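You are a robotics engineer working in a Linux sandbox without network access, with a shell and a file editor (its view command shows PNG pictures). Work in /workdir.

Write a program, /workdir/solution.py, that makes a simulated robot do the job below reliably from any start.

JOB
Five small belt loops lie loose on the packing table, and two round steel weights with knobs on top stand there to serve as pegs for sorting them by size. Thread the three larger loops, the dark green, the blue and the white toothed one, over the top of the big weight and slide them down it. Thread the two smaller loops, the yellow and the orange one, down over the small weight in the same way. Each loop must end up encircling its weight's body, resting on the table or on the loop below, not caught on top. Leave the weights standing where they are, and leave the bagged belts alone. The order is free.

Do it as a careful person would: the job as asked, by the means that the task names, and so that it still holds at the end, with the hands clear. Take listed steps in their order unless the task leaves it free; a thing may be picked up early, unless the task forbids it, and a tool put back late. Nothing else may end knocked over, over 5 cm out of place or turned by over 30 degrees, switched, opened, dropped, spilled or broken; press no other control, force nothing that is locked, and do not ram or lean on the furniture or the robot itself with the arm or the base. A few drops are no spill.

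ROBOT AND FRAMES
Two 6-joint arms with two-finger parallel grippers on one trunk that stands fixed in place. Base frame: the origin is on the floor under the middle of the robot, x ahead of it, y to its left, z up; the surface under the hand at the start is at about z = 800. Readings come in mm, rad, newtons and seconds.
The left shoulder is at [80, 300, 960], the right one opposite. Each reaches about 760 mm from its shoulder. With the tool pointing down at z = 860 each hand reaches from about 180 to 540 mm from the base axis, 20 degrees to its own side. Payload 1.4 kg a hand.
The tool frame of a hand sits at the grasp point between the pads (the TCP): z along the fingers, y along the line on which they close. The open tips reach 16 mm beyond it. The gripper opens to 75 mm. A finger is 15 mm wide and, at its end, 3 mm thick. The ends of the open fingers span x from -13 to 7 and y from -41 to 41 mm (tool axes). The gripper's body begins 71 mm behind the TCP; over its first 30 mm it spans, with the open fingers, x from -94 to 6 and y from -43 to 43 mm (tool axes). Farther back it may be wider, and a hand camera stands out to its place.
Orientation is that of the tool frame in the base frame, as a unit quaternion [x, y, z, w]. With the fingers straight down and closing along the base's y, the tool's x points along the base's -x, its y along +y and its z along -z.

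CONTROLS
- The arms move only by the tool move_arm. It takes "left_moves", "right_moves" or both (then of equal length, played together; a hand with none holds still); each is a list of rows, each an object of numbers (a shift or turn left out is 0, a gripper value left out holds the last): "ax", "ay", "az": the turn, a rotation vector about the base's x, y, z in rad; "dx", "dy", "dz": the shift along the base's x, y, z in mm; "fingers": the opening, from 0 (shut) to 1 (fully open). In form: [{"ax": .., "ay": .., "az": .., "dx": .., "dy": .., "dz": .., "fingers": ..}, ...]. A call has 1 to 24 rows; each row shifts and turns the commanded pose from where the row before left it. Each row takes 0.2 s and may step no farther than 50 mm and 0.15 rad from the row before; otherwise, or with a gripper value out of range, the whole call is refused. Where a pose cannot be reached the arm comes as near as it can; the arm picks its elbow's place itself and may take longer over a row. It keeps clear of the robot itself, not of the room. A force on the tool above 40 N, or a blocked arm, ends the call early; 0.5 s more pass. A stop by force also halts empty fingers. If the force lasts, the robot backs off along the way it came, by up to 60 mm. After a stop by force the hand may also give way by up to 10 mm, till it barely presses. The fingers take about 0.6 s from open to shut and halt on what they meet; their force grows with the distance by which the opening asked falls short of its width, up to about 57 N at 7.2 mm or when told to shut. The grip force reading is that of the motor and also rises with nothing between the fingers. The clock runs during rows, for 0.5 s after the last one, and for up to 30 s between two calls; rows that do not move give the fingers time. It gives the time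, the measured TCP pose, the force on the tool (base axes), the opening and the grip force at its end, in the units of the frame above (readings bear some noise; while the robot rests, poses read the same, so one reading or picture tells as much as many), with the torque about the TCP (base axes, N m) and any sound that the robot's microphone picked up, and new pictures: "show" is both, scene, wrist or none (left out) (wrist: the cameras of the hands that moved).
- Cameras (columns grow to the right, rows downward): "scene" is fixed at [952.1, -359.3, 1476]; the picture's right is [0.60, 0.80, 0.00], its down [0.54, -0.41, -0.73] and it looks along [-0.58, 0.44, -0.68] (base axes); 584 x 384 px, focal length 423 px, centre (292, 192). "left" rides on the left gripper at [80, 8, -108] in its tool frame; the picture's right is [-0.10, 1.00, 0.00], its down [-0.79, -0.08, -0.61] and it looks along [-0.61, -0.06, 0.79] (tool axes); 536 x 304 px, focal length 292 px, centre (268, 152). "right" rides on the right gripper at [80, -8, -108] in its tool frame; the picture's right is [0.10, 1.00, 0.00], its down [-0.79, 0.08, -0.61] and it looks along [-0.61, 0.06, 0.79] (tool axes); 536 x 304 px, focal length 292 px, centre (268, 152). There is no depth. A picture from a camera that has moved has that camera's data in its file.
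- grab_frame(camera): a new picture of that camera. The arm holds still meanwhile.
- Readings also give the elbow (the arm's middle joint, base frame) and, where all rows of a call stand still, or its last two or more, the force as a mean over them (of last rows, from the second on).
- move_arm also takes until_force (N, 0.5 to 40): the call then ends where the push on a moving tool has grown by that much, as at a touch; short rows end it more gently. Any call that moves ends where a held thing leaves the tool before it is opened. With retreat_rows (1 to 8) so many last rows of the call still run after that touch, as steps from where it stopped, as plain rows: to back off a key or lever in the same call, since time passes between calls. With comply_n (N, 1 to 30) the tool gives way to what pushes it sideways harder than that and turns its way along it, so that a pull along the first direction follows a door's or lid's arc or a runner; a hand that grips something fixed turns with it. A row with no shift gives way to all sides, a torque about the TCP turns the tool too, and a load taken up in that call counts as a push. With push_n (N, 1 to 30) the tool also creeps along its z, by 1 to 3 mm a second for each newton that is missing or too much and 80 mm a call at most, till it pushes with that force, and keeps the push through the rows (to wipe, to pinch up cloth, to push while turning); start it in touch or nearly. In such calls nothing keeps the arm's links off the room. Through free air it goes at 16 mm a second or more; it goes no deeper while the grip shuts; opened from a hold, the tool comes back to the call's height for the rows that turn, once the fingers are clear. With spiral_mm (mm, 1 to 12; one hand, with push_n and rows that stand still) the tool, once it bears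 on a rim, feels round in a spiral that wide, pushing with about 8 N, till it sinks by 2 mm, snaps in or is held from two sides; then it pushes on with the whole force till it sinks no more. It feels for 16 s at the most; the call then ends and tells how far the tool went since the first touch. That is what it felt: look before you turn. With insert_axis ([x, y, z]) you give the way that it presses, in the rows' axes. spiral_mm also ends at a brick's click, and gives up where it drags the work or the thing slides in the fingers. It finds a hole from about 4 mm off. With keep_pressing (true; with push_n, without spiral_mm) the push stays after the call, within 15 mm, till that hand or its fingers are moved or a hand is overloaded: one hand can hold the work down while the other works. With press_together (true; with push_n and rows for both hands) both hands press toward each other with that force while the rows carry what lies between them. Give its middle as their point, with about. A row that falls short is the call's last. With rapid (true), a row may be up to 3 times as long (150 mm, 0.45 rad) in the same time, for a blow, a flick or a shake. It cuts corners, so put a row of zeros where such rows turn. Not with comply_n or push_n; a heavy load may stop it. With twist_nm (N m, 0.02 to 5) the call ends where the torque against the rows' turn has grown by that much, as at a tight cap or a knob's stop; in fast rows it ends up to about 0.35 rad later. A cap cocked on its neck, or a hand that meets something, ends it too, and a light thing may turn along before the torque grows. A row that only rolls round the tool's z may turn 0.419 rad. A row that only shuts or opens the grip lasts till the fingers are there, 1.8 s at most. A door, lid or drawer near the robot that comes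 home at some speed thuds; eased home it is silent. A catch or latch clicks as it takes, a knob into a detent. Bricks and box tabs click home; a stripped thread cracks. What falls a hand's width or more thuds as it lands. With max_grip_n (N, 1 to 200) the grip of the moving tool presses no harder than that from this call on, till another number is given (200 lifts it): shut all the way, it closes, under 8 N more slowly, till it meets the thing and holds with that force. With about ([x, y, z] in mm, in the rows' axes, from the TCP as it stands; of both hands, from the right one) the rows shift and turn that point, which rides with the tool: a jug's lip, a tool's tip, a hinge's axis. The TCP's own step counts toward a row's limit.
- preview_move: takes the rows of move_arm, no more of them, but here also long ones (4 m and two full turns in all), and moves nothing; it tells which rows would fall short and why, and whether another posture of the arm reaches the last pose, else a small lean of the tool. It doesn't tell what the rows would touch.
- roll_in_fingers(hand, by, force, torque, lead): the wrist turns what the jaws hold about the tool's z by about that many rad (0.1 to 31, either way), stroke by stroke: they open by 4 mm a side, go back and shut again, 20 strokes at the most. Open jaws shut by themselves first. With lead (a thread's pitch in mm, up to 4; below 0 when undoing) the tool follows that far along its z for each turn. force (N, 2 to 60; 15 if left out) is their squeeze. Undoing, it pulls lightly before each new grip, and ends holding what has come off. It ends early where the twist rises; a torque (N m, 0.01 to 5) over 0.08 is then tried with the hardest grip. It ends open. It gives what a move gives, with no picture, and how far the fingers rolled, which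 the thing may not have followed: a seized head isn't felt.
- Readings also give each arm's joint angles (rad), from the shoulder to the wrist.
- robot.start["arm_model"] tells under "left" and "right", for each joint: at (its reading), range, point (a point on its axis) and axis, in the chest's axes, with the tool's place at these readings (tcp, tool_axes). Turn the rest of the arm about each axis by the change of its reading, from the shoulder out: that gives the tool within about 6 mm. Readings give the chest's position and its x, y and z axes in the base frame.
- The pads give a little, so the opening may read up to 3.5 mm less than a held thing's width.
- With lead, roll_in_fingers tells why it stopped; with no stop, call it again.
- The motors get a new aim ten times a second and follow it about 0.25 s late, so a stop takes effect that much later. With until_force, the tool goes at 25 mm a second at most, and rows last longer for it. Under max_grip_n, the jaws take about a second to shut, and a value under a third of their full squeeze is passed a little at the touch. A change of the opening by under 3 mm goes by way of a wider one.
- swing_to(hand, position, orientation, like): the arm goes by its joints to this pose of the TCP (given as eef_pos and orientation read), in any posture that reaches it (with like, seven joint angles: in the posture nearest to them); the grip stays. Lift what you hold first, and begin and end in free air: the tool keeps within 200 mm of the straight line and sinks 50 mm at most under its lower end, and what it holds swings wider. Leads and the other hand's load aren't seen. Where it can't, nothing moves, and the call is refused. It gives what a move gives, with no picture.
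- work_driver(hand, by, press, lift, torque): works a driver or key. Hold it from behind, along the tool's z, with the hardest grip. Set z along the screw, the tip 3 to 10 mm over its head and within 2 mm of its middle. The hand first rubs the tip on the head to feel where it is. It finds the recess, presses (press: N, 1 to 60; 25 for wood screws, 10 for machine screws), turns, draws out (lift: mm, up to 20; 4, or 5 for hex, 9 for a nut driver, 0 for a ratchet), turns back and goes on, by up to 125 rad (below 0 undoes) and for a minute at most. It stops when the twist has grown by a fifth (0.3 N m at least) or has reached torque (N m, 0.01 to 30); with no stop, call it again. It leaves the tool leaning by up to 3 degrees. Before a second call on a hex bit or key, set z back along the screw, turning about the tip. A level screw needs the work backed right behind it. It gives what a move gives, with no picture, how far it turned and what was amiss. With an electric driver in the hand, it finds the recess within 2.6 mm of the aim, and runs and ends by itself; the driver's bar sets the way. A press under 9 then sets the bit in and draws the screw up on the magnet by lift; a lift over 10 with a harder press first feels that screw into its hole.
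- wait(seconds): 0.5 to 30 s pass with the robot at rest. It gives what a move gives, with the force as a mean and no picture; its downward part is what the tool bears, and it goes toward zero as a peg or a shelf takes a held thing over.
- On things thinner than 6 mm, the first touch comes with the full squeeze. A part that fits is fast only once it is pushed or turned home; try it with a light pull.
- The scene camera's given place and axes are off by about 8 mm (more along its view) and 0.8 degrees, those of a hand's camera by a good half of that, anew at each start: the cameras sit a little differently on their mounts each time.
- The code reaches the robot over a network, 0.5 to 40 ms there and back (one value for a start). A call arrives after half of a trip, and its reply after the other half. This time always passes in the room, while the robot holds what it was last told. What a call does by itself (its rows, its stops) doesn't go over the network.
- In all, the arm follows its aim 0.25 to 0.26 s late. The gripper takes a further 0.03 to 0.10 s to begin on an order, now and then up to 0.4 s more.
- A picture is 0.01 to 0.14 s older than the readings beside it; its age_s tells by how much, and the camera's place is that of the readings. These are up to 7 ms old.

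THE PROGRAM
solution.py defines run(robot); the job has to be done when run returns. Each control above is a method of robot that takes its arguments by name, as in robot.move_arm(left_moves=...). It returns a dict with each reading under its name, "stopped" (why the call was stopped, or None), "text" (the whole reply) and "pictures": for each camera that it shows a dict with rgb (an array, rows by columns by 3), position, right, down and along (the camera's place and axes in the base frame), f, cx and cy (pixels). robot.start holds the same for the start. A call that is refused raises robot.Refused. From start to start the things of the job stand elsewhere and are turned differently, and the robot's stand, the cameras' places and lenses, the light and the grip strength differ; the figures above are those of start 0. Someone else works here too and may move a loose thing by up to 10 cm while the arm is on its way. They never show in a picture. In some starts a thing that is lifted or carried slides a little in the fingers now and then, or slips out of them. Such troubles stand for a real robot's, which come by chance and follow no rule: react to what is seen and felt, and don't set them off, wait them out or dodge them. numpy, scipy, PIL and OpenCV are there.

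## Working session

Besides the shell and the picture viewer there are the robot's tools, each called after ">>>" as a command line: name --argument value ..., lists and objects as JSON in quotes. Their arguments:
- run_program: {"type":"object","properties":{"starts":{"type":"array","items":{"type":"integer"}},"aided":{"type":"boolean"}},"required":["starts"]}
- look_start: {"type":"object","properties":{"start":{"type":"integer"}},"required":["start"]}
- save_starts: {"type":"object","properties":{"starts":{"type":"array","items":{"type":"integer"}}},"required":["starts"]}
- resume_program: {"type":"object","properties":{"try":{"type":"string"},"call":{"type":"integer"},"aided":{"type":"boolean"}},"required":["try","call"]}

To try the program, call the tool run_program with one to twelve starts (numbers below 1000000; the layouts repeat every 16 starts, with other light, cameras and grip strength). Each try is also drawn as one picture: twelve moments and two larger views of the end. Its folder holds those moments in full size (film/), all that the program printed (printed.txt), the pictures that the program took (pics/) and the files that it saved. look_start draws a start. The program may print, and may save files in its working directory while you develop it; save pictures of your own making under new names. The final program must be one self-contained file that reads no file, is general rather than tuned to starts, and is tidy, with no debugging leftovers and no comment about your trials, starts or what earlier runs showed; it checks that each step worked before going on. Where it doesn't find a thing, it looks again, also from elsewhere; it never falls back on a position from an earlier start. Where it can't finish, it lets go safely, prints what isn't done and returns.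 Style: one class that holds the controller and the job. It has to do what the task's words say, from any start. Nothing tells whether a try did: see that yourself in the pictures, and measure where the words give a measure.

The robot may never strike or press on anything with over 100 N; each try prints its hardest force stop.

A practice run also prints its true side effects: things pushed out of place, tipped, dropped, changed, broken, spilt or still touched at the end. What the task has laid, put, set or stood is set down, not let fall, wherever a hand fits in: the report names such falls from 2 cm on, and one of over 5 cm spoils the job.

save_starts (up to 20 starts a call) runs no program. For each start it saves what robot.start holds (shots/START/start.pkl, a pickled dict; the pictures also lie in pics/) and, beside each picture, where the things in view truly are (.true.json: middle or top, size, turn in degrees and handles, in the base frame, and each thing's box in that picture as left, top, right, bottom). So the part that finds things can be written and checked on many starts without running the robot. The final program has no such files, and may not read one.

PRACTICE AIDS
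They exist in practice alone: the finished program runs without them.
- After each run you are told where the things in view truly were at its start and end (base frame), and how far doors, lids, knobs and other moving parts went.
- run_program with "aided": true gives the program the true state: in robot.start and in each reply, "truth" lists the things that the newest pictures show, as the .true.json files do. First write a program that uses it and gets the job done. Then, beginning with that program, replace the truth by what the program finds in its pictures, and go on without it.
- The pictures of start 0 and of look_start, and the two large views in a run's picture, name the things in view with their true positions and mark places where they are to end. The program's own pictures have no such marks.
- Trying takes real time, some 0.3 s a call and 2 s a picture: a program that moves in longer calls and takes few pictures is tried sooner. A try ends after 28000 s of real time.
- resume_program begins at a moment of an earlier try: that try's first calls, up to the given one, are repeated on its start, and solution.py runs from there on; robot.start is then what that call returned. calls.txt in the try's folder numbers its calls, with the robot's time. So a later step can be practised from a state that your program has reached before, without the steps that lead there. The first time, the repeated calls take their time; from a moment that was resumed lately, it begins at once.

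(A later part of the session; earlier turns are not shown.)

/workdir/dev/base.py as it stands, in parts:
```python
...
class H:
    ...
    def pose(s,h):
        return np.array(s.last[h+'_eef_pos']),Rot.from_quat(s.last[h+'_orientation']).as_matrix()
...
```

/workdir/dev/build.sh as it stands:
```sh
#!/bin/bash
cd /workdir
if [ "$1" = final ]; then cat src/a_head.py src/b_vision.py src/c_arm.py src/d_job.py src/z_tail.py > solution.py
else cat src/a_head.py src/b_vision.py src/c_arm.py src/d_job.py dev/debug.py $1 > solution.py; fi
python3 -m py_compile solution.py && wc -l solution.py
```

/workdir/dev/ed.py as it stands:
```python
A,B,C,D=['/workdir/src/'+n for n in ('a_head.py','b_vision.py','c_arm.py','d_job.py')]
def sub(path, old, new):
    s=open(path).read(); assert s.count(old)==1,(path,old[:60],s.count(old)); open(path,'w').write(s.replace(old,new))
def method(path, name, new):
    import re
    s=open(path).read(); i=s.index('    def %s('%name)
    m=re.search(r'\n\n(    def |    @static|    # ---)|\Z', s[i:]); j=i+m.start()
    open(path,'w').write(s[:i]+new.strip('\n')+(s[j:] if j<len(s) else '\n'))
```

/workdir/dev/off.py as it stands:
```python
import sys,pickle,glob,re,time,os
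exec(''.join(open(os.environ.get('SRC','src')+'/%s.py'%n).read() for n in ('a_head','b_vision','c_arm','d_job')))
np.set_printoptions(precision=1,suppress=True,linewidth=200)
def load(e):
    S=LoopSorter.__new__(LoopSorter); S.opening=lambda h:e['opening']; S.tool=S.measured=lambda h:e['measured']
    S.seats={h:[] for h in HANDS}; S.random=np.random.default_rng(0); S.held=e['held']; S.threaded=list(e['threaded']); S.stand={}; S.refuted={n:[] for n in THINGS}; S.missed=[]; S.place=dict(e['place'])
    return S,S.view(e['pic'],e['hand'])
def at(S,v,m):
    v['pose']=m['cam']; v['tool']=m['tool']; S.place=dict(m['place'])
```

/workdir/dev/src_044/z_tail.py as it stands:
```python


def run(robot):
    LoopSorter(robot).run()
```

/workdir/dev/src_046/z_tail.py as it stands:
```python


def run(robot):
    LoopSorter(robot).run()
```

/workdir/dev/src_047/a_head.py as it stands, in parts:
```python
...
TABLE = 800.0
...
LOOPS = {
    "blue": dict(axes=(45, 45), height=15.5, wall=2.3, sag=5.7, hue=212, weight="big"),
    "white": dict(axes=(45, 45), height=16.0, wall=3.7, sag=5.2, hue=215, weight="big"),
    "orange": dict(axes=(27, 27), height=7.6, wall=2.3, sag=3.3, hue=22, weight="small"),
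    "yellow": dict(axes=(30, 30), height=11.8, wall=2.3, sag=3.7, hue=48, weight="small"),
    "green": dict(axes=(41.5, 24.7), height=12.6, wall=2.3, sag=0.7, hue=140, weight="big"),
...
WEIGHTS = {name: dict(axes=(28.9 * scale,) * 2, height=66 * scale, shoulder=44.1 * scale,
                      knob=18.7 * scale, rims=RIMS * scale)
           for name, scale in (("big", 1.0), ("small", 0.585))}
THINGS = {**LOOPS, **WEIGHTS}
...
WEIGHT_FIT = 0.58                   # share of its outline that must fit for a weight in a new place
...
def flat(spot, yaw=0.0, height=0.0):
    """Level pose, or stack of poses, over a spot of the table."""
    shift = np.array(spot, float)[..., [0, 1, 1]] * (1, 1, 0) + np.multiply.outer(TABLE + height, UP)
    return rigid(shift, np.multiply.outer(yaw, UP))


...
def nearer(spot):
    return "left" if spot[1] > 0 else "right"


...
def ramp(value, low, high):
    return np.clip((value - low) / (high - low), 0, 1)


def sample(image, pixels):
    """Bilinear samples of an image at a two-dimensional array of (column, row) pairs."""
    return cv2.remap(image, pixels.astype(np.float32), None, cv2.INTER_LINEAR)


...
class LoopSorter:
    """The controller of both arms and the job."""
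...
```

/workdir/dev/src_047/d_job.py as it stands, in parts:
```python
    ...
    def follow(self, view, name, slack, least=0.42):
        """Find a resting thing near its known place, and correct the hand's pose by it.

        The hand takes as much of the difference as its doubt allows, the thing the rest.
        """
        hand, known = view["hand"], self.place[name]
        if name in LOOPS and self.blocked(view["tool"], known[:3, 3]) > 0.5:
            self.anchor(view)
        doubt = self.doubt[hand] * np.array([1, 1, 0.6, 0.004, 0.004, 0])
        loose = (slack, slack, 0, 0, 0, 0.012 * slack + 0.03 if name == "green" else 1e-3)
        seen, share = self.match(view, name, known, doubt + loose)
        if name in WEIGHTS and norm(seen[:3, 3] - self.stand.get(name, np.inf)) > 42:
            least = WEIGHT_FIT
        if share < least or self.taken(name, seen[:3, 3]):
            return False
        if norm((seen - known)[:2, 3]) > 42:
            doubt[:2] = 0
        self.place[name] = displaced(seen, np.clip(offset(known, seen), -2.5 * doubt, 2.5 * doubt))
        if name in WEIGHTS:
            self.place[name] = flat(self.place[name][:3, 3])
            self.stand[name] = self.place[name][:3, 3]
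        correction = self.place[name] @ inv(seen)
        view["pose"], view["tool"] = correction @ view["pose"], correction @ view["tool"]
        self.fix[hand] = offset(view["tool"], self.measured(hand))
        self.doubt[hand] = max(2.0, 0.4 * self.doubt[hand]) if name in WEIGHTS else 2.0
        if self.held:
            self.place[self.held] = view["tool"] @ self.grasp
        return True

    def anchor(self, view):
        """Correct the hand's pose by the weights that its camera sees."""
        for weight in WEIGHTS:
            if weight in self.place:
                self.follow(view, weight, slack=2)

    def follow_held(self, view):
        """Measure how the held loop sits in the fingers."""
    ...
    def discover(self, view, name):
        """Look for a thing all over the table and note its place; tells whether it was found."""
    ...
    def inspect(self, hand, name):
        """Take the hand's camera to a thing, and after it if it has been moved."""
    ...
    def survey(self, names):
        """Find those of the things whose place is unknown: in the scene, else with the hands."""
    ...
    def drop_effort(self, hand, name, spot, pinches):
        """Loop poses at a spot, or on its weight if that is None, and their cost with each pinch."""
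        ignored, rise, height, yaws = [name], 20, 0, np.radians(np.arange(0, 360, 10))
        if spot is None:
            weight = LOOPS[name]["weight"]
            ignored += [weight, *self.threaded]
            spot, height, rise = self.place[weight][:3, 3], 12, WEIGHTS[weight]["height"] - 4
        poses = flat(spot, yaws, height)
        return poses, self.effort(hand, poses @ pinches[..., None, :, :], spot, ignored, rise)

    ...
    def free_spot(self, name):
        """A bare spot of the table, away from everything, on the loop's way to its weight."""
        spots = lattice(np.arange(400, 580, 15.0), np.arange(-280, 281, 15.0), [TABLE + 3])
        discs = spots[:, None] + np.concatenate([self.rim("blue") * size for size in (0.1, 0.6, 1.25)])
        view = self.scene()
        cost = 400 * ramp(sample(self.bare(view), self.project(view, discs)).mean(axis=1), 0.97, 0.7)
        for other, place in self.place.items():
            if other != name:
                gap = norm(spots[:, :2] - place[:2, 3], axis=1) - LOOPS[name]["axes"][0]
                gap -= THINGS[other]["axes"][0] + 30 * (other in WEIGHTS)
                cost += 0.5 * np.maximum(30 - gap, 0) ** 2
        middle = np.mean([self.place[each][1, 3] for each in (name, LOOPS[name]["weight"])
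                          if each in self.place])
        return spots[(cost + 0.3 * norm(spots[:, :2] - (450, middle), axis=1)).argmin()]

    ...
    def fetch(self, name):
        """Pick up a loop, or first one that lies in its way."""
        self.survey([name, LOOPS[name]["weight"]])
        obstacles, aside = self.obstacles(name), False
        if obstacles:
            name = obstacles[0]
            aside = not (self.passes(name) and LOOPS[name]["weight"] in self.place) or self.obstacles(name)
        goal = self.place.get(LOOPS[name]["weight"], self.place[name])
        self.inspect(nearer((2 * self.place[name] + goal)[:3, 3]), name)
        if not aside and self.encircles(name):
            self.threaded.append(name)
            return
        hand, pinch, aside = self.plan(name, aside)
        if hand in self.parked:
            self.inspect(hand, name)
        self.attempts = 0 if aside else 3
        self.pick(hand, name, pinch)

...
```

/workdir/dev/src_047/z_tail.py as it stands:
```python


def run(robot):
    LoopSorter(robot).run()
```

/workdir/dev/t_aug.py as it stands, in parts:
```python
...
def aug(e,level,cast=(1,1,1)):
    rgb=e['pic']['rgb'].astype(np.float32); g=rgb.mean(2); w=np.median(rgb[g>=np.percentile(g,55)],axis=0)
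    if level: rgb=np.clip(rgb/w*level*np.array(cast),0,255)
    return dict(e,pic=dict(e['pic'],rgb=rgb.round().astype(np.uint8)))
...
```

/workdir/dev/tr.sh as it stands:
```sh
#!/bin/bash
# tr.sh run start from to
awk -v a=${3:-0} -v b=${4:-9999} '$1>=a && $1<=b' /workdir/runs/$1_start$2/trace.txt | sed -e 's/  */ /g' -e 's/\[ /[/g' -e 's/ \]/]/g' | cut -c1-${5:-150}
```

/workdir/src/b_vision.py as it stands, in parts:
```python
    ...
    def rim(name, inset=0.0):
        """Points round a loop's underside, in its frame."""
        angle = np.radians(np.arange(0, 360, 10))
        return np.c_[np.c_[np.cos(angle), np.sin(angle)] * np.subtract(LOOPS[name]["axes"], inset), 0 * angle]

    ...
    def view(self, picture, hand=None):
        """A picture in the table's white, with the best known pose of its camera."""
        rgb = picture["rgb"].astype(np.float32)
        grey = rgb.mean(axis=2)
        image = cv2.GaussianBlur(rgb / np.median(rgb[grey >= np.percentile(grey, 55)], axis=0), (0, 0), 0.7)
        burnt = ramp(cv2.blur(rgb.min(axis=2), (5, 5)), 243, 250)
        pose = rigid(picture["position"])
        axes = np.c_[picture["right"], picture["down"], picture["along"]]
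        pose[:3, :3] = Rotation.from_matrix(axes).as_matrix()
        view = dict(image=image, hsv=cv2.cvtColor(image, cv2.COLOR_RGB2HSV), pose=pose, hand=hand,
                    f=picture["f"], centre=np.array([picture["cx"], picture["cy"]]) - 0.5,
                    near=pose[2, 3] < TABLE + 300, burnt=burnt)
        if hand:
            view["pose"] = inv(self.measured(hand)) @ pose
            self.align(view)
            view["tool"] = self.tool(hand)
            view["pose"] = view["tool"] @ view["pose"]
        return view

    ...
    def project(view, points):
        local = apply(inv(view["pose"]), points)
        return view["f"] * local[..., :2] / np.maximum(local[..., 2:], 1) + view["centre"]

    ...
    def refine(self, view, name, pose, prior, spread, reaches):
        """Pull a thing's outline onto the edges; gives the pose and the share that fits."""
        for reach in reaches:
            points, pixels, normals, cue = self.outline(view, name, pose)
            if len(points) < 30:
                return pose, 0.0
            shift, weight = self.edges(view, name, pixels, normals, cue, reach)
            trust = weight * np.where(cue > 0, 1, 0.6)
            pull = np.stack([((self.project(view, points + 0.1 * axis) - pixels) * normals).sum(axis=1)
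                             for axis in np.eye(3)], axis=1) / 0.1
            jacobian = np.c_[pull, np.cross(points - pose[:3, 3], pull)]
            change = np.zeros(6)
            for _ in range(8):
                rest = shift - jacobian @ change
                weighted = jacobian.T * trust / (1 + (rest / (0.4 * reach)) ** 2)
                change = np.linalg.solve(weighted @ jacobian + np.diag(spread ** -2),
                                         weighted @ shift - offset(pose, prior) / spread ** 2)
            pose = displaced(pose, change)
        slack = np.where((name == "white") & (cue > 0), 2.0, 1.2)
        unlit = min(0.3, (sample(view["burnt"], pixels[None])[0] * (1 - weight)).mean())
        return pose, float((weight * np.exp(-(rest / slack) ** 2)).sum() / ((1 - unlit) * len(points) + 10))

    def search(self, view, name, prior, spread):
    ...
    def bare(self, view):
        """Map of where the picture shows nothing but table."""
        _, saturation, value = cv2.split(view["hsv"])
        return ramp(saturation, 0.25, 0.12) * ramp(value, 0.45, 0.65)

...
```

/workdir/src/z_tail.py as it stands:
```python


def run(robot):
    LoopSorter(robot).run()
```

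```bash
cd /workdir && cat > /tmp/a.py <<'EOF'
import pickle,numpy as np
np.set_printoptions(precision=2,suppress=True,linewidth=200)
R=pickle.load(open('/tmp/steel.pkl','rb'))
def frac(x,sat=.12,w=.13):
    s,v=x['hsv'][:,1],x['hsv'][:,2]; m=np.clip(np.median(v),.5,.78)
    return ((s<sat)&(abs(v-m)<w)).mean()
for hand in (True,False):
    T=[x for x in R if x['hand']==hand and x['true'] and x['expo']>.8]; F=[x for x in R if x['hand']==hand and not x['true']]
    print('hand',hand,'true frac',np.percentile([frac(x) for x in T],[0,2,5,10,50]),'false',np.percentile([frac(x) for x in F],[50,75,90,100]))
    for name,sc in (('s',lambda x:x['s']),('s*f',lambda x:x['s']*min(1,.4+.7*frac(x)))):
        print('  ',name,[(t,int(sum(sc(x)<t for x in T)),int(sum(sc(x)>t for x in F))) for t in (.48,.5,.52,.54,.56,.58,.6)],len(T),len(F))
    print('  low true',[(x['f'],x['n'],x['name'],x['lev'],round(x['s'],2),round(float(frac(x)),2),round(float(x['expo']),2)) for x in sorted(T,key=frac)[:14] if not x['lev']])
    print('  high false',[(x['f'],x['n'],x['name'],x['on'],x['lev'],round(x['s'],2),round(float(frac(x)),2),x['at'].round().tolist()) for x in sorted(F,key=lambda x:-x['s']*min(1,.4+.7*frac(x)))[:12]])
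EOF
python3 /tmp/a.py | tr -d "'"
```

```text
hand True true frac [0.   0.29 0.69 0.91 1.  ] false [0.33 0.62 0.76 0.93]
   s [(0.48, 0, 110), (0.5, 0, 100), (0.52, 3, 78), (0.54, 5, 58), (0.56, 7, 43), (0.58, 13, 36), (0.6, 23, 25)] 340 119
   s*f [(0.48, 12, 19), (0.5, 12, 16), (0.52, 18, 12), (0.54, 20, 9), (0.56, 20, 7), (0.58, 26, 7), (0.6, 36, 6)] 340 119
  low true [(043_start193, 9, small, 0, 0.75, 0.16, 0.94), (043_start190, 9, small, 0, 0.69, 0.24, 0.95), (043_start186, 12, big, 0, 0.76, 0.29, 0.94), (043_start194, 57, big, 0, 0.57, 0.4, 0.88), (043_start187, 24, big, 0, 0.72, 0.44, 0.86), (043_start185, 30, big, 0, 0.8, 0.56, 0.85), (042_start177, 7, small, 0, 0.59, 0.58, 0.92)]
  high false [(042_start180, 33, small, junk, 0, 0.74, 0.8, [664.0, 55.0]), (042_start180, 33, small, junk, 300, 0.72, 0.76, [666.0, 54.0]), (042_start182, 44, small, junk, 300, 0.65, 0.93, [740.0, 81.0]), (042_start182, 44, small, junk, 0, 0.68, 0.76, [741.0, 83.0]), (042_start182, 22, small, junk, 0, 0.61, 0.87, [621.0, 72.0]), (042_start182, 44, small, junk, 0, 0.65, 0.76, [737.0, 79.0]), (042_start182, 44, small, junk, 0, 0.64, 0.76, [747.0, 82.0]), (042_start182, 44, small, junk, 300, 0.62, 0.71, [687.0, 18.0]), (042_start182, 44, small, junk, 300, 0.6, 0.73, [693.0, 10.0]), (042_start180, 44, big, small, 0, 0.59, 0.73, [590.0, 197.0]), (042_start180, 33, small, junk, 300, 0.55, 0.82, [683.0, 47.0]), (042_start180, 44, big, orange, 0, 0.6, 0.67, [605.0, 192.0])]
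hand False true frac [0.78 0.93 0.97 0.98 1.  ] false [0.44 0.85 1.   1.  ]
   s [(0.48, 0, 496), (0.5, 0, 454), (0.52, 0, 356), (0.54, 0, 239), (0.56, 0, 148), (0.58, 0, 89), (0.6, 0, 42)] 152 496
   s*f [(0.48, 0, 169), (0.5, 0, 144), (0.52, 0, 117), (0.54, 0, 81), (0.56, 0, 50), (0.58, 0, 31), (0.6, 0, 13)] 152 496
  low true [(036_start134, 3, small, 0, 0.75, 0.84, 1.0), (036_start146, 3, small, 0, 0.78, 0.91, 1.0), (048_start317, 3, big, 0, 0.71, 0.93, 1.0), (036_start137, 3, small, 0, 0.72, 0.96, 1.0), (048_start317, 3, small, 0, 0.8, 0.96, 1.0), (036_start135, 3, small, 0, 0.79, 0.98, 1.0), (042_start173, 3, small, 0, 0.78, 0.98, 1.0), (042_start175, 3, big, 0, 0.72, 0.98, 1.0), (042_start176, 3, small, 0, 0.73, 0.98, 1.0)]
  high false [(042_start175, 3, small, big, 300, 0.68, 0.8, [556.0, 56.0]), (042_start154, 3, small, white, 0, 0.64, 0.98, [485.0, -52.0]), (042_start172, 3, small, white, 0, 0.62, 0.98, [384.0, 5.0]), (042_start175, 3, small, big, 300, 0.62, 0.98, [584.0, 50.0]), (042_start175, 3, small, white, 0, 0.62, 1.0, [438.0, 56.0]), (042_start175, 3, small, big, 300, 0.62, 0.98, [585.0, 38.0]), (042_start178, 3, small, big, 0, 0.61, 1.0, [558.0, -61.0]), (042_start178, 3, small, big, 300, 0.62, 0.84, [579.0, -47.0]), (042_start175, 3, small, big, 300, 0.61, 0.96, [585.0, 38.0]), (042_start178, 3, small, big, 0, 0.61, 1.0, [557.0, -60.0]), (042_start178, 3, small, big, 0, 0.61, 1.0, [557.0, -60.0]), (042_start175, 3, small, junk, 300, 0.66, 0.73, [464.0, 263.0])]
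```

```bash
cd /workdir && python3 - <<'EOF'
exec(open('dev/ed.py').read())
sub(B,'''        unlit = min(0.3, (sample(view["burnt"], pixels[None])[0] * (1 - weight)).mean())
        return pose, float((weight * np.exp(-(rest / slack) ** 2)).sum() / ((1 - unlit) * len(points) + 10))
''','''        # Where the picture is burnt out, no edge is to be expected.
        excused = min(0.3 * len(points), sample(view["burnt"], pixels[None])[0] @ (1 - weight))
        return pose, float(weight @ np.exp(-(rest / slack) ** 2) / (len(points) - excused + 10))
''')
sub(B,'''        image = cv2.GaussianBlur(rgb / np.median(rgb[grey >= np.percentile(grey, 55)], axis=0), (0, 0), 0.7)
        burnt = ramp(cv2.blur(rgb.min(axis=2), (5, 5)), 243, 250)
''','''        white = np.median(rgb[grey >= np.percentile(grey, 55)], axis=0)
        image = cv2.GaussianBlur(rgb / white, (0, 0), 0.7)
''')
sub(B,"near=pose[2, 3] < TABLE + 300, burnt=burnt)","near=pose[2, 3] < TABLE + 300, burnt=ramp(cv2.blur(rgb.min(axis=2), (5, 5)), 243, 250))")
sub(D,'''            least = WEIGHT_FIT
''','''            least = min(WEIGHT_FIT, least + 0.08)
''')
sub(D,'''                self.follow(view, weight, slack=2)

    def follow_held''','''                self.follow(view, weight, slack=2, least=0.42 if weight in self.stand else WEIGHT_FIT)

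    def follow_held''')
sub(D,'''        cost = 400 * ramp(sample(self.bare(view), self.project(view, discs)).mean(axis=1), 0.97, 0.7)
        for other, place in self.place.items():
''','''        contrast = cv2.morphologyEx(view["image"].mean(axis=2), cv2.MORPH_GRADIENT, np.ones((7, 7)))
        empty = sample(self.bare(view) * ramp(contrast, 0.16, 0.08), self.project(view, discs))
        cost = 400 * ramp(empty.mean(axis=1), 0.97, 0.6)
        lost = [(weight, place) for weight in WEIGHTS if weight not in self.place
                for place in self.refuted[weight]]
        for other, place in [*self.place.items(), *lost]:
''')
sub(D,'''        self.survey([name, LOOPS[name]["weight"]])
        obstacles, aside''','''        weight = LOOPS[name]["weight"]
        self.survey([name, weight])
        if self.setbacks[name] and weight not in self.stand:
            self.inspect(nearer(self.place[weight][:3, 3]), weight)
        obstacles, aside''')
EOF
awk 'length>110' src/*.py; cat > /tmp/b.py <<'EOF'
exec(open('dev/off.py').read())
from PIL import Image
import json
ims=[]
for d,n in (('runs/047_start317','031'),('runs/047_start316','006'),('runs/036_start146','000'),('shots/200','000')):
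    j=json.load(open(f'{d}/pics/{n}_scene.json')); j['rgb']=np.asarray(Image.open(f'{d}/pics/{n}_scene.png').convert('RGB'))
    S=LoopSorter.__new__(LoopSorter); v=S.view(j); S.scene=lambda:v; S.refuted={n:[] for n in THINGS}
    S.place={'blue':flat((540,15,0))}
    c=cv2.morphologyEx(v["image"].mean(axis=2), cv2.MORPH_GRADIENT, np.ones((7, 7)))
    m=(255*S.bare(v)*ramp(c,.16,.08)).astype(np.uint8); m=np.dstack([m]*3); sp=S.free_spot('blue'); print(sp)
    a=j['rgb'][...,::-1].copy()
    for q in S.project(v,sp+S.rim('blue')): cv2.circle(a,tuple(int(x) for x in q),1,(0,0,255),-1)
    ims.append(np.hstack([a,m]))
cv2.imwrite('view/a.png',np.vstack(ims))
EOF
python3 /tmp/b.py
```

```text
[550. -85. 803.]
[505. -70. 803.]
[535.  65. 803.]
[475.  80. 803.]
```

View /workdir/view/a.png

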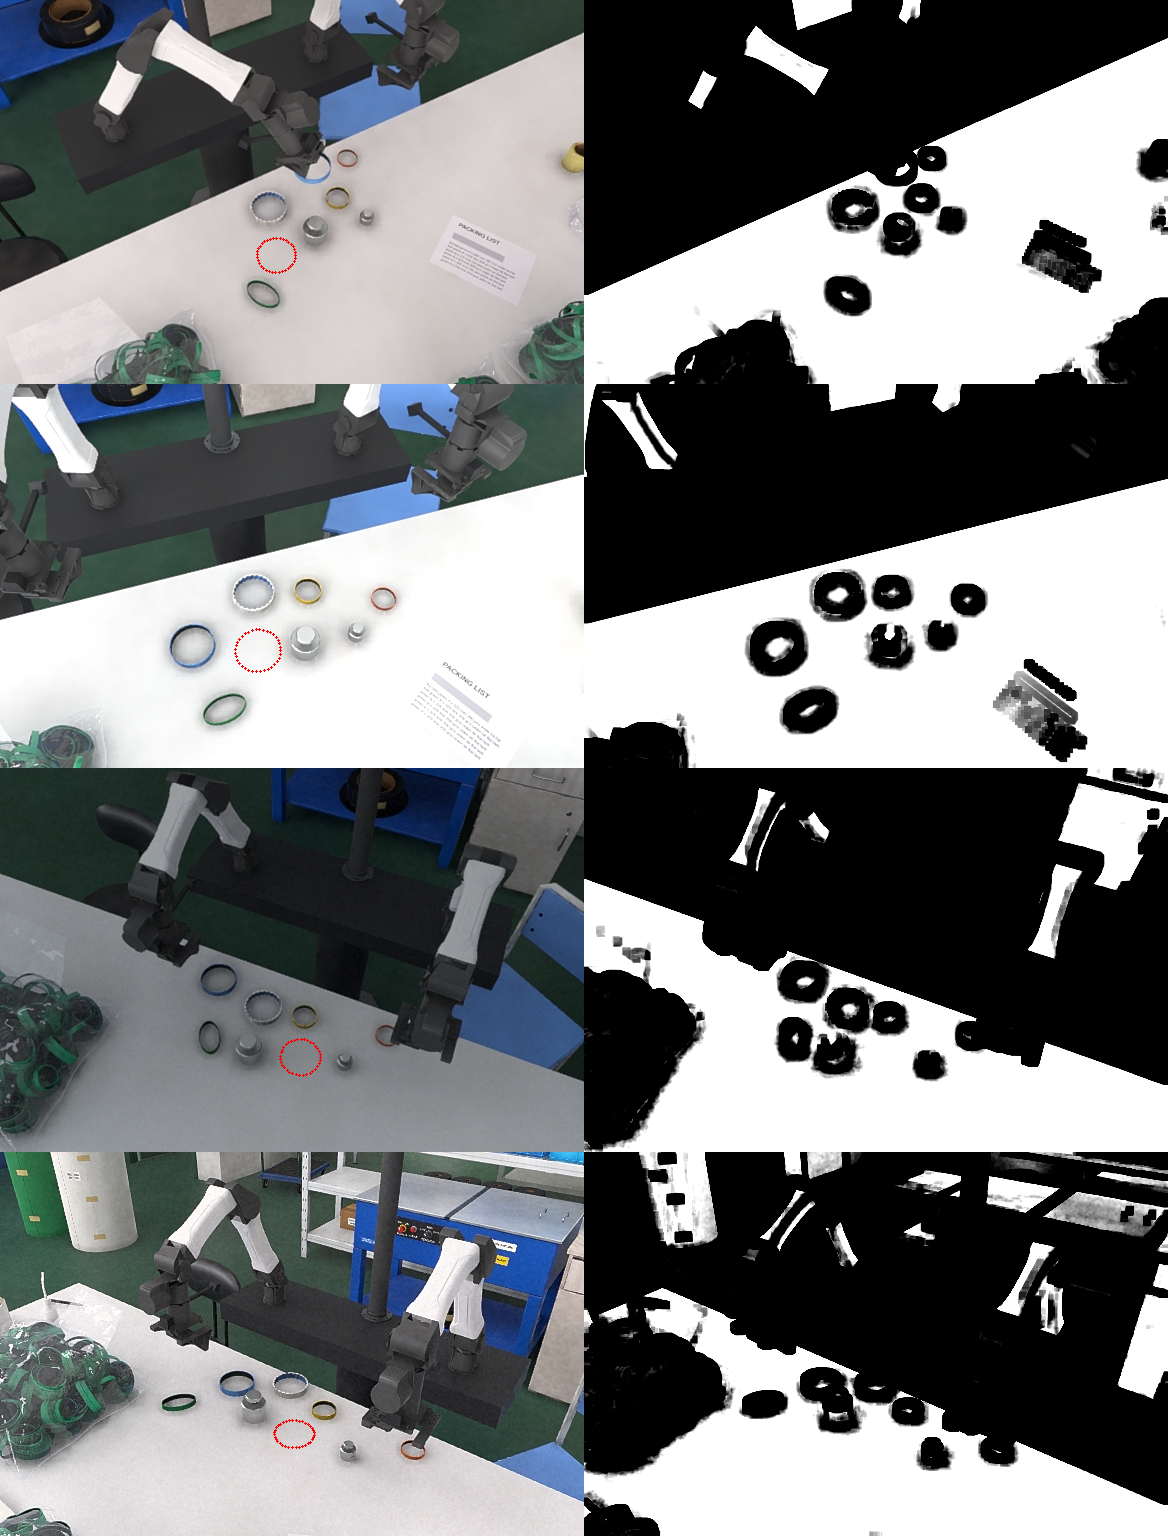

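```bash
cd /workdir && export OMP_NUM_THREADS=1 OPENBLAS_NUM_THREADS=1; cat > dev/t_sc4.py <<'EOF'
exec(open('dev/t_aug.py').read().split("LEV=")[0])
def job(a):
    f,lev,cast=a
    e=[e for e in pickle.load(open(f,'rb')) if not e['hand']][0]
    S,v=load(aug(e,lev,cast)); S.place={}; S.held=None; S.threaded=[]; out=[]; sh={}
    m0=S.match
    def match(view,name,prior,spread):
        p,s=m0(view,name,prior,spread); sh.setdefault(name,[]).append((s,p)); return p,s
    S.match=match
    for name in THINGS:
        ok=S.discover(v,name); t=e['truth'].get(name)
        if t is None: continue
        d=lambda p:norm(p[:2,3]-t['centre'][:2])
        err=d(S.place[name]) if ok else None
        good=max([s for s,p in sh.get(name,[]) if d(p)<25]+[0]); bad=max([s for s,p in sh.get(name,[]) if d(p)>=25]+[0])
        out.append((f[5:-10],lev,name,err,good,bad))
    return out
if __name__=='__main__':
    fs=sorted(sum((glob.glob('runs/%s_*/views.pkl'%r) for r in sys.argv[1:]),[]))
    J=[(f,lev,c) for f in fs for lev,c in ((300,(1,1,1)),(235,(.82,1,1.16)))]
    R=sum(Pool(2).map(job,J,1),[])
    for lev in (300,235):
        for name in THINGS:
            r=[x for x in R if x[1]==lev and x[2]==name]
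            print(lev,name,len(r),'good',np.percentile([100*x[4] for x in r],[0,10,50]),'bad',round(max(x[5] for x in r),2),'fail',[(x[0],x[3] and round(x[3])) for x in r if x[3] is None or x[3]>25])
EOF
time timeout 570 python3 dev/t_sc4.py 042 043
```

```text
300 blue 24 good [65.7 72.8 78. ] bad 0.19 fail []
300 white 24 good [58.2 59.6 63.9] bad 0.75 fail []
300 orange 24 good [ 0.  74.5 82.3] bad 0.44 fail [('043_start183', None)]
300 yellow 24 good [ 0.  62.5 73.1] bad 0.65 fail [('043_start183', 28)]
300 green 24 good [33.2 73.1 82.7] bad 0.37 fail [('043_start183', None)]
300 big 24 good [65.  69.1 72.2] bad 0.53 fail []
300 small 24 good [ 0.  70.6 76.4] bad 0.77 fail [('043_start183', 26)]
235 blue 24 good [67.4 71.1 76.7] bad 0.28 fail []
235 white 24 good [59.6 61.6 66. ] bad 0.81 fail []
235 orange 24 good [ 0.  37.1 72.1] bad 0.46 fail [('042_start173', None), ('042_start175', None), ('042_start179', None), ('043_start183', None), ('043_start186', None), ('043_start187', None)]
235 yellow 24 good [ 0.  64.1 73.3] bad 0.41 fail [('043_start183', None)]
235 green 24 good [18.2 55.5 75.4] bad 0.25 fail [('043_start183', None)]
235 big 24 good [65.1 69.8 73.4] bad 0 fail []
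235 small 24 good [ 0.  72.6 77.4] bad 0.78 fail [('042_start182', None), ('043_start183', 26)]
real	2m30.608s
user	4m29.962s
sys	0m21.020s
```

```bash
cd /workdir; dev/tr.sh 043 183 0 8 150 | grep -v move; awk 'length>110' src/*.py; dev/build.sh
```

```text
 5 5.9 discover v3 None blue [435.6 -227.3 800.] 0 [432.0, -205.0, 808.0] 0
 5 5.9 discover v3 None white [415.6 -92.2 800.] 0 [412.0, -68.0, 808.0] 0
 5 5.9 discover v3 None orange False False [377.0, 322.0, 804.0] 0
 5 5.9 discover v3 None yellow [387.7 62.3 800.] 0 [383.0, 90.0, 806.0] 0
 5 5.9 discover v3 None green False False [658.0, -166.0, 806.0] 0
 5 5.9 discover v3 None big [545.8 -62.8 800.] 0 [545.0, -40.0, 833.0] 0
 5 5.9 discover v3 None small [467.1 83.5 800.] 0 [466.0, 110.0, 819.0] 0
 7 34.3 fix [8. -15.7 -1.3] [-3. -0.7 0.]
 7 34.3 fix [-2.5 -22.1 -0.3] [-3.2 -0.9 -0.]
 7 34.3 discover v4 left orange False False [377.0, 322.0, 804.0] 0
 7 34.3 fix [5.3 -14.5 -1.2] [-3.2 -0.9 -0.]
 7 34.3 fix [0.1 -19.6 -1.2] [-3.2 -0.9 -0.]
 7 34.3 discover v4 left green False False [658.0, -166.0, 806.0] 0
1205 solution.py
```

>>> run_program --starts '[317,211,208,28,145,224,316,50,14,412,414,409]' --aided true

```text
start 317: the program ran to its end; ended at 307 s after 182 calls; force stops 0; side effects: none; picture: runs/050_start317/film.png
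truly, at the start (base frame, mm): 60 mm flat belt middle [486.0, 117.0, 806.0], turned 104.0 degrees; check weight middle [572.0, 146.0, 819.0], turned 63.0 degrees; 54 mm flat belt middle [391.0, 205.0, 804.0], turned 33.0 degrees; 90 mm timing belt middle [431.0, -48.0, 808.0], turned 160.0 degrees; check weight middle [549.0, 15.0, 833.0], turned -64.0 degrees; 90 mm flat belt middle [450.0, -160.0, 808.0], turned 90.0 degrees; green belt middle [624.0, -162.0, 806.0], turned 27.0 degrees; packing list middle [790.0, 330.0, 800.0], its own corners [[736.0, 213.0, 800.0], [918.0, 318.0, 801.0], [844.0, 447.0, 800.0], [662.0, 342.0, 800.0]], 100% lying open; bag of belts middle [751.0, -512.0, 890.0], turned 93.0 degrees
truly, at the end (base frame, mm): 60 mm flat belt middle [576.0, 152.0, 814.0], turned 123.0 degrees; check weight middle [573.0, 145.0, 819.0], turned 60.0 degrees; 54 mm flat belt middle [573.0, 149.0, 804.0], turned 42.0 degrees; 90 mm timing belt middle [553.0, 10.0, 824.0], turned 153.0 degrees; check weight middle [549.0, 15.0, 833.0], turned -64.0 degrees; 90 mm flat belt middle [551.0, 8.0, 808.0], turned 93.0 degrees; green belt middle [550.0, 13.0, 850.0], turned 73.0 degrees
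Setback: the orange loop caught on the small weight.
Setback: the green loop caught on the big weight.
Done: the blue loop lies round the body of the big weight.
Done: the white loop lies round the body of the big weight.
Done: the orange loop lies round the body of the small weight.
Done: the yellow loop lies round the body of the small weight.
Not done in full: the green loop lies round the neck of the big weight, on its shoulder. Its hole is narrower than the body.

start 211: the program ran to its end; ended at 246 s after 154 calls; force stops 0; side effects: none; picture: runs/050_start211/film.png
truly, at the start (base frame, mm): 60 mm flat belt middle [376.0, 67.0, 806.0], turned 85.0 degrees; check weight middle [487.0, 179.0, 819.0], turned -52.0 degrees; 54 mm flat belt middle [354.0, 241.0, 804.0], turned -20.0 degrees; 90 mm timing belt middle [408.0, -72.0, 808.0], turned -27.0 degrees; check weight middle [544.0, -75.0, 833.0], turned 95.0 degrees; 90 mm flat belt middle [432.0, -201.0, 808.0], turned -35.0 degrees; green belt middle [594.0, -248.0, 806.0], turned -85.0 degrees; packing list middle [740.0, 280.0, 800.0], its own corners [[686.0, 163.0, 800.0], [868.0, 268.0, 801.0], [794.0, 397.0, 800.0], [612.0, 292.0, 800.0]], 100% lying open; bag of belts middle [701.0, -562.0, 890.0], turned 93.0 degrees
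truly, at the end (base frame, mm): 60 mm flat belt middle [488.0, 176.0, 814.0], turned 101.0 degrees; check weight middle [488.0, 182.0, 819.0], turned -52.0 degrees; 54 mm flat belt middle [488.0, 179.0, 804.0], turned -28.0 degrees; 90 mm timing belt middle [544.0, -81.0, 824.0], turned -52.0 degrees; check weight middle [544.0, -75.0, 833.0], turned 95.0 degrees; 90 mm flat belt middle [542.0, -81.0, 808.0], turned -52.0 degrees; green belt middle [545.0, -75.0, 850.0], turned -54.0 degrees
Done: the blue loop lies round the body of the big weight.
Done: the white loop lies round the body of the big weight.
Done: the orange loop lies round the body of the small weight.
Done: the yellow loop lies round the body of the small weight.
Not done in full: the green loop lies round the neck of the big weight, on its shoulder. Its hole is narrower than the body.

start 208: the program ran to its end; ended at 287 s after 174 calls; force stops 0; side effects: none; picture: runs/050_start208/film.png
truly, at the start (base frame, mm): 60 mm flat belt middle [412.0, 70.0, 806.0], turned -34.0 degrees; check weight middle [592.0, 124.0, 819.0], turned -86.0 degrees; 54 mm flat belt middle [496.0, 207.0, 804.0], turned 77.0 degrees; 90 mm timing belt middle [438.0, -44.0, 808.0], turned 93.0 degrees; check weight middle [528.0, 51.0, 833.0], turned 10.0 degrees; 90 mm flat belt middle [429.0, -193.0, 808.0], turned -157.0 degrees; green belt middle [611.0, -147.0, 806.0], turned 49.0 degrees; packing list middle [790.0, 280.0, 800.0], its own corners [[736.0, 163.0, 800.0], [918.0, 268.0, 801.0], [844.0, 397.0, 800.0], [662.0, 292.0, 800.0]], 100% lying open
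truly, at the end (base frame, mm): 60 mm flat belt middle [588.0, 123.0, 814.0], turned 0.0 degrees; check weight middle [592.0, 119.0, 819.0], turned -85.0 degrees; 54 mm flat belt middle [593.0, 123.0, 804.0], turned 76.0 degrees; 90 mm timing belt middle [527.0, 58.0, 824.0], turned 110.0 degrees; check weight middle [528.0, 51.0, 833.0], turned 10.0 degrees; 90 mm flat belt middle [522.0, 51.0, 808.0], turned -131.0 degrees; green belt middle [528.0, 50.0, 850.0], turned 81.0 degrees
Setback: the orange loop caught on the small weight.
Done: the blue loop lies round the body of the big weight.
Done: the white loop lies round the body of the big weight.
Done: the orange loop lies round the body of the small weight.
Done: the yellow loop lies round the body of the small weight.
Not done in full: the green loop lies round the neck of the big weight, on its shoulder. Its hole is narrower than the body.

start 28: the program ran to its end; ended at 254 s after 157 calls; force stops 0; side effects: none; picture: runs/050_start28/film.png
truly, at the start (base frame, mm): 60 mm flat belt middle [406.0, 80.0, 806.0], turned -41.0 degrees; check weight middle [532.0, 142.0, 819.0], turned 9.0 degrees; 54 mm flat belt middle [471.0, 231.0, 804.0], turned 46.0 degrees; 90 mm timing belt middle [379.0, -34.0, 808.0], turned -73.0 degrees; check weight middle [527.0, 33.0, 833.0], turned 150.0 degrees; 90 mm flat belt middle [459.0, -182.0, 808.0], turned 23.0 degrees; green belt middle [602.0, -149.0, 806.0], turned 97.0 degrees; packing list middle [740.0, 280.0, 800.0], its own corners [[686.0, 163.0, 800.0], [868.0, 268.0, 801.0], [794.0, 397.0, 800.0], [612.0, 292.0, 800.0]], 100% lying open; bag of belts middle [701.0, -562.0, 890.0], turned 93.0 degrees
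truly, at the end (base frame, mm): 60 mm flat belt middle [534.0, 144.0, 811.0], turned -28.0 degrees; check weight middle [535.0, 148.0, 819.0], turned 10.0 degrees; 54 mm flat belt middle [535.0, 144.0, 804.0], turned 32.0 degrees; 90 mm timing belt middle [528.0, 27.0, 824.0], turned -103.0 degrees; check weight middle [527.0, 33.0, 833.0], turned 150.0 degrees; 90 mm flat belt middle [526.0, 26.0, 808.0], turned 17.0 degrees; green belt middle [526.0, 36.0, 850.0], turned 109.0 degrees
Done: the blue loop lies round the body of the big weight.
Done: the white loop lies round the body of the big weight.
Done: the orange loop lies round the body of the small weight.
Done: the yellow loop lies round the body of the small weight.
Not done in full: the green loop lies round the neck of the big weight, on its shoulder. Its hole is narrower than the body.

start 145: the program ran to its end; ended at 312 s after 194 calls; force stops 0; side effects: none; picture: runs/050_start145/film.png
truly, at the start (base frame, mm): 60 mm flat belt middle [421.0, 39.0, 806.0], turned -113.0 degrees; check weight middle [570.0, 154.0, 819.0], turned 45.0 degrees; 54 mm flat belt middle [417.0, 187.0, 804.0], turned -151.0 degrees; 90 mm timing belt middle [481.0, -84.0, 808.0], turned 81.0 degrees; check weight middle [575.0, 0.0, 833.0], turned -15.0 degrees; 90 mm flat belt middle [454.0, -203.0, 808.0], turned 110.0 degrees; green belt middle [699.0, -123.0, 806.0], turned 17.0 degrees; packing list middle [790.0, 280.0, 800.0], its own corners [[736.0, 163.0, 800.0], [918.0, 268.0, 801.0], [844.0, 397.0, 800.0], [662.0, 292.0, 800.0]], 100% lying open
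truly, at the end (base frame, mm): 60 mm flat belt middle [566.0, 154.0, 814.0], turned -100.0 degrees; check weight middle [571.0, 156.0, 819.0], turned 48.0 degrees; 54 mm flat belt middle [569.0, 153.0, 804.0], turned -140.0 degrees; 90 mm timing belt middle [578.0, -6.0, 824.0], turned 82.0 degrees; check weight middle [576.0, -1.0, 833.0], turned -16.0 degrees; 90 mm flat belt middle [571.0, -2.0, 808.0], turned 137.0 degrees; green belt middle [574.0, 5.0, 850.0], turned 111.0 degrees
Setback: the green loop caught on the big weight.
Done: the blue loop lies round the body of the big weight.
Done: the white loop lies round the body of the big weight.
Done: the orange loop lies round the body of the small weight.
Done: the yellow loop lies round the body of the small weight.
Not done in full: the green loop lies round the neck of the big weight, on its shoulder. Its hole is narrower than the body.

start 224: the program ran to its end; ended at 284 s after 168 calls; force stops 0; side effects: none; picture: runs/050_start224/film.png
truly, at the start (base frame, mm): 60 mm flat belt middle [412.0, 70.0, 806.0], turned -34.0 degrees; check weight middle [592.0, 124.0, 819.0], turned -86.0 degrees; 54 mm flat belt middle [496.0, 207.0, 804.0], turned 77.0 degrees; 90 mm timing belt middle [438.0, -44.0, 808.0], turned 93.0 degrees; check weight middle [528.0, 51.0, 833.0], turned 10.0 degrees; 90 mm flat belt middle [429.0, -193.0, 808.0], turned -157.0 degrees; green belt middle [611.0, -147.0, 806.0], turned 49.0 degrees; packing list middle [790.0, 280.0, 800.0], its own corners [[736.0, 163.0, 800.0], [918.0, 268.0, 801.0], [844.0, 397.0, 800.0], [662.0, 292.0, 800.0]], 100% lying open
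truly, at the end (base frame, mm): 60 mm flat belt middle [593.0, 123.0, 814.0], turned -10.0 degrees; check weight middle [592.0, 119.0, 819.0], turned -84.0 degrees; 54 mm flat belt middle [592.0, 123.0, 804.0], turned 78.0 degrees; 90 mm timing belt middle [522.0, 51.0, 824.0], turned 77.0 degrees; check weight middle [528.0, 51.0, 833.0], turned 11.0 degrees; 90 mm flat belt middle [521.0, 53.0, 808.0], turned -132.0 degrees; green belt middle [527.0, 50.0, 850.0], turned 84.0 degrees
Setback: the blue loop is not under the hand.
Done: the blue loop lies round the body of the big weight.
Done: the white loop lies round the body of the big weight.
Done: the orange loop lies round the body of the small weight.
Done: the yellow loop lies round the body of the small weight.
Not done in full: the green loop lies round the neck of the big weight, on its shoulder. Its hole is narrower than the body.

start 316: the program ran to its end; ended at 266 s after 166 calls; force stops 0; side effects: none; picture: runs/050_start316/film.png
truly, at the start (base frame, mm): 60 mm flat belt middle [406.0, 80.0, 806.0], turned -41.0 degrees; check weight middle [532.0, 142.0, 819.0], turned 9.0 degrees; 54 mm flat belt middle [471.0, 231.0, 804.0], turned 46.0 degrees; 90 mm timing belt middle [379.0, -34.0, 808.0], turned -73.0 degrees; check weight middle [527.0, 33.0, 833.0], turned 150.0 degrees; 90 mm flat belt middle [459.0, -182.0, 808.0], turned 23.0 degrees; green belt middle [602.0, -149.0, 806.0], turned 97.0 degrees; packing list middle [740.0, 280.0, 800.0], its own corners [[686.0, 163.0, 800.0], [868.0, 268.0, 801.0], [794.0, 397.0, 800.0], [612.0, 292.0, 800.0]], 100% lying open; bag of belts middle [701.0, -562.0, 890.0], turned 93.0 degrees
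truly, at the end (base frame, mm): 60 mm flat belt middle [534.0, 141.0, 814.0], turned -38.0 degrees; check weight middle [536.0, 146.0, 819.0], turned 9.0 degrees; 54 mm flat belt middle [535.0, 143.0, 804.0], turned 20.0 degrees; 90 mm timing belt middle [525.0, 29.0, 824.0], turned -93.0 degrees; check weight middle [527.0, 33.0, 833.0], turned 150.0 degrees; 90 mm flat belt middle [526.0, 26.0, 808.0], turned 17.0 degrees; green belt middle [525.0, 33.0, 850.0], turned 108.0 degrees
Done: the blue loop lies round the body of the big weight.
Done: the white loop lies round the body of the big weight.
Done: the orange loop lies round the body of the small weight.
Done: the yellow loop lies round the body of the small weight.
Not done in full: the green loop lies round the neck of the big weight, on its shoulder. Its hole is narrower than the body.

start 50: the program ran to its end; ended at 260 s after 163 calls; force stops 0; side effects: none; picture: runs/050_start50/film.png
truly, at the start (base frame, mm): 60 mm flat belt middle [427.0, 34.0, 806.0], turned 92.0 degrees; check weight middle [504.0, 163.0, 819.0], turned -102.0 degrees; 54 mm flat belt middle [396.0, 230.0, 804.0], turned -111.0 degrees; 90 mm timing belt middle [444.0, -66.0, 808.0], turned 154.0 degrees; check weight middle [565.0, -44.0, 833.0], turned -178.0 degrees; 90 mm flat belt middle [414.0, -203.0, 808.0], turned -35.0 degrees; green belt middle [566.0, -146.0, 806.0], turned 33.0 degrees; packing list middle [790.0, 280.0, 800.0], its own corners [[736.0, 163.0, 800.0], [918.0, 268.0, 801.0], [844.0, 397.0, 800.0], [662.0, 292.0, 800.0]], 100% lying open
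truly, at the end (base frame, mm): 60 mm flat belt middle [503.0, 156.0, 814.0], turned 80.0 degrees; check weight middle [505.0, 163.0, 819.0], turned -94.0 degrees; 54 mm flat belt middle [501.0, 161.0, 804.0], turned -158.0 degrees; 90 mm timing belt middle [567.0, -51.0, 824.0], turned 141.0 degrees; check weight middle [565.0, -45.0, 833.0], turned -177.0 degrees; 90 mm flat belt middle [568.0, -51.0, 808.0], turned -41.0 degrees; green belt middle [566.0, -46.0, 850.0], turned 58.0 degrees
Done: the blue loop lies round the body of the big weight.
Done: the white loop lies round the body of the big weight.
Done: the orange loop lies round the body of the small weight.
Done: the yellow loop lies round the body of the small weight.
Not done in full: the green loop lies round the neck of the big weight, on its shoulder. Its hole is narrower than the body.

start 14: the program ran to its end; ended at 276 s after 166 calls; force stops 0; side effects: none; picture: runs/050_start14/film.png
truly, at the start (base frame, mm): 60 mm flat belt middle [489.0, 103.0, 806.0], turned 173.0 degrees; check weight middle [580.0, 147.0, 819.0], turned -154.0 degrees; 54 mm flat belt middle [405.0, 198.0, 804.0], turned -142.0 degrees; 90 mm timing belt middle [475.0, -24.0, 808.0], turned -29.0 degrees; check weight middle [597.0, 7.0, 833.0], turned 95.0 degrees; 90 mm flat belt middle [397.0, -179.0, 808.0], turned -74.0 degrees; green belt middle [620.0, -173.0, 806.0], turned 68.0 degrees; packing list middle [790.0, 280.0, 800.0], its own corners [[736.0, 163.0, 800.0], [918.0, 268.0, 801.0], [844.0, 397.0, 800.0], [662.0, 292.0, 800.0]], 100% lying open
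truly, at the end (base frame, mm): 60 mm flat belt middle [579.0, 145.0, 814.0], turned 165.0 degrees; check weight middle [582.0, 149.0, 819.0], turned -155.0 degrees; 54 mm flat belt middle [580.0, 146.0, 804.0], turned -145.0 degrees; 90 mm timing belt middle [593.0, 6.0, 824.0], turned -21.0 degrees; check weight middle [598.0, 7.0, 833.0], turned 95.0 degrees; 90 mm flat belt middle [590.0, 9.0, 808.0], turned -71.0 degrees; green belt middle [598.0, 7.0, 850.0], turned 70.0 degrees
Setback: the green loop is not under the hand.
Done: the blue loop lies round the body of the big weight.
Done: the white loop lies round the body of the big weight.
Done: the orange loop lies round the body of the small weight.
Done: the yellow loop lies round the body of the small weight.
Not done in full: the green loop lies round the neck of the big weight, on its shoulder. Its hole is narrower than the body.

start 412: the program ran to its end; ended at 250 s after 156 calls; force stops 0; side effects: none; picture: runs/050_start412/film.png
truly, at the start (base frame, mm): 60 mm flat belt middle [406.0, 80.0, 806.0], turned -41.0 degrees; check weight middle [532.0, 142.0, 819.0], turned 9.0 degrees; 54 mm flat belt middle [471.0, 231.0, 804.0], turned 46.0 degrees; 90 mm timing belt middle [379.0, -34.0, 808.0], turned -73.0 degrees; check weight middle [527.0, 33.0, 833.0], turned 150.0 degrees; 90 mm flat belt middle [459.0, -182.0, 808.0], turned 23.0 degrees; green belt middle [602.0, -149.0, 806.0], turned 97.0 degrees; packing list middle [740.0, 280.0, 800.0], its own corners [[686.0, 163.0, 800.0], [868.0, 268.0, 801.0], [794.0, 397.0, 800.0], [612.0, 292.0, 800.0]], 100% lying open; bag of belts middle [701.0, -562.0, 890.0], turned 93.0 degrees; roll of clear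 tape middle [640.0, 660.0, 830.0], turned 90.0 degrees
truly, at the end (base frame, mm): 60 mm flat belt middle [533.0, 142.0, 814.0], turned -18.0 degrees; check weight middle [534.0, 147.0, 819.0], turned 10.0 degrees; 54 mm flat belt middle [532.0, 144.0, 804.0], turned 33.0 degrees; 90 mm timing belt middle [528.0, 28.0, 824.0], turned -80.0 degrees; check weight middle [527.0, 33.0, 833.0], turned 150.0 degrees; 90 mm flat belt middle [528.0, 27.0, 808.0], turned 17.0 degrees; green belt middle [526.0, 32.0, 850.0], turned 109.0 degrees; roll of clear tape middle [640.0, 660.0, 830.0], turned 90.0 degrees
Done: the blue loop lies round the body of the big weight.
Done: the white loop lies round the body of the big weight.
Done: the orange loop lies round the body of the small weight.
Done: the yellow loop lies round the body of the small weight.
Not done in full: the green loop lies round the neck of the big weight, on its shoulder. Its hole is narrower than the body.

start 414: the program ran to its end; ended at 278 s after 172 calls; force stops 0; side effects: none; picture: runs/050_start414/film.png
truly, at the start (base frame, mm): 60 mm flat belt middle [489.0, 103.0, 806.0], turned 173.0 degrees; check weight middle [580.0, 147.0, 819.0], turned -154.0 degrees; 54 mm flat belt middle [405.0, 198.0, 804.0], turned -142.0 degrees; 90 mm timing belt middle [475.0, -24.0, 808.0], turned -29.0 degrees; check weight middle [597.0, 7.0, 833.0], turned 95.0 degrees; 90 mm flat belt middle [397.0, -179.0, 808.0], turned -74.0 degrees; green belt middle [620.0, -173.0, 806.0], turned 68.0 degrees; packing list middle [790.0, 280.0, 800.0], its own corners [[736.0, 163.0, 800.0], [918.0, 268.0, 801.0], [844.0, 397.0, 800.0], [662.0, 292.0, 800.0]], 100% lying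 open
truly, at the end (base frame, mm): 60 mm flat belt middle [582.0, 145.0, 814.0], turned -179.0 degrees; check weight middle [583.0, 151.0, 819.0], turned -156.0 degrees; 54 mm flat belt middle [579.0, 148.0, 804.0], turned -147.0 degrees; 90 mm timing belt middle [594.0, 1.0, 824.0], turned -40.0 degrees; check weight middle [597.0, 7.0, 833.0], turned 95.0 degrees; 90 mm flat belt middle [595.0, 0.0, 808.0], turned -58.0 degrees; green belt middle [598.0, 8.0, 850.0], turned 71.0 degrees
Setback: the yellow loop is not under the hand.
Done: the blue loop lies round the body of the big weight.
Done: the white loop lies round the body of the big weight.
Done: the orange loop lies round the body of the small weight.
Done: the yellow loop lies round the body of the small weight.
Not done in full: the green loop lies round the neck of the big weight, on its shoulder. Its hole is narrower than the body.

start 409: the program ran to its end; ended at 271 s after 175 calls; force stops 0; side effects: none; picture: runs/050_start409/film.png
truly, at the start (base frame, mm): 60 mm flat belt middle [581.0, 111.0, 806.0], turned -148.0 degrees; check weight middle [605.0, 237.0, 819.0], turned -44.0 degrees; 54 mm flat belt middle [469.0, 342.0, 804.0], turned -47.0 degrees; 90 mm timing belt middle [499.0, 4.0, 808.0], turned 164.0 degrees; check weight middle [606.0, -30.0, 833.0], turned 74.0 degrees; 90 mm flat belt middle [459.0, -124.0, 808.0], turned 170.0 degrees; green belt middle [698.0, -137.0, 806.0], turned -115.0 degrees
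truly, at the end (base frame, mm): 60 mm flat belt middle [605.0, 237.0, 814.0], turned -140.0 degrees; check weight middle [606.0, 242.0, 819.0], turned -43.0 degrees; 54 mm flat belt middle [604.0, 238.0, 804.0], turned -73.0 degrees; 90 mm timing belt middle [603.0, -34.0, 824.0], turned 139.0 degrees; check weight middle [606.0, -30.0, 833.0], turned 74.0 degrees; 90 mm flat belt middle [599.0, -29.0, 808.0], turned 160.0 degrees; green belt middle [608.0, -29.0, 850.0], turned -107.0 degrees
Done: the blue loop lies round the body of the big weight.
Done: the white loop lies round the body of the big weight.
Done: the orange loop lies round the body of the small weight.
Done: the yellow loop lies round the body of the small weight.
Not done in full: the green loop lies round the neck of the big weight, on its shoulder. Its hole is narrower than the body.
```

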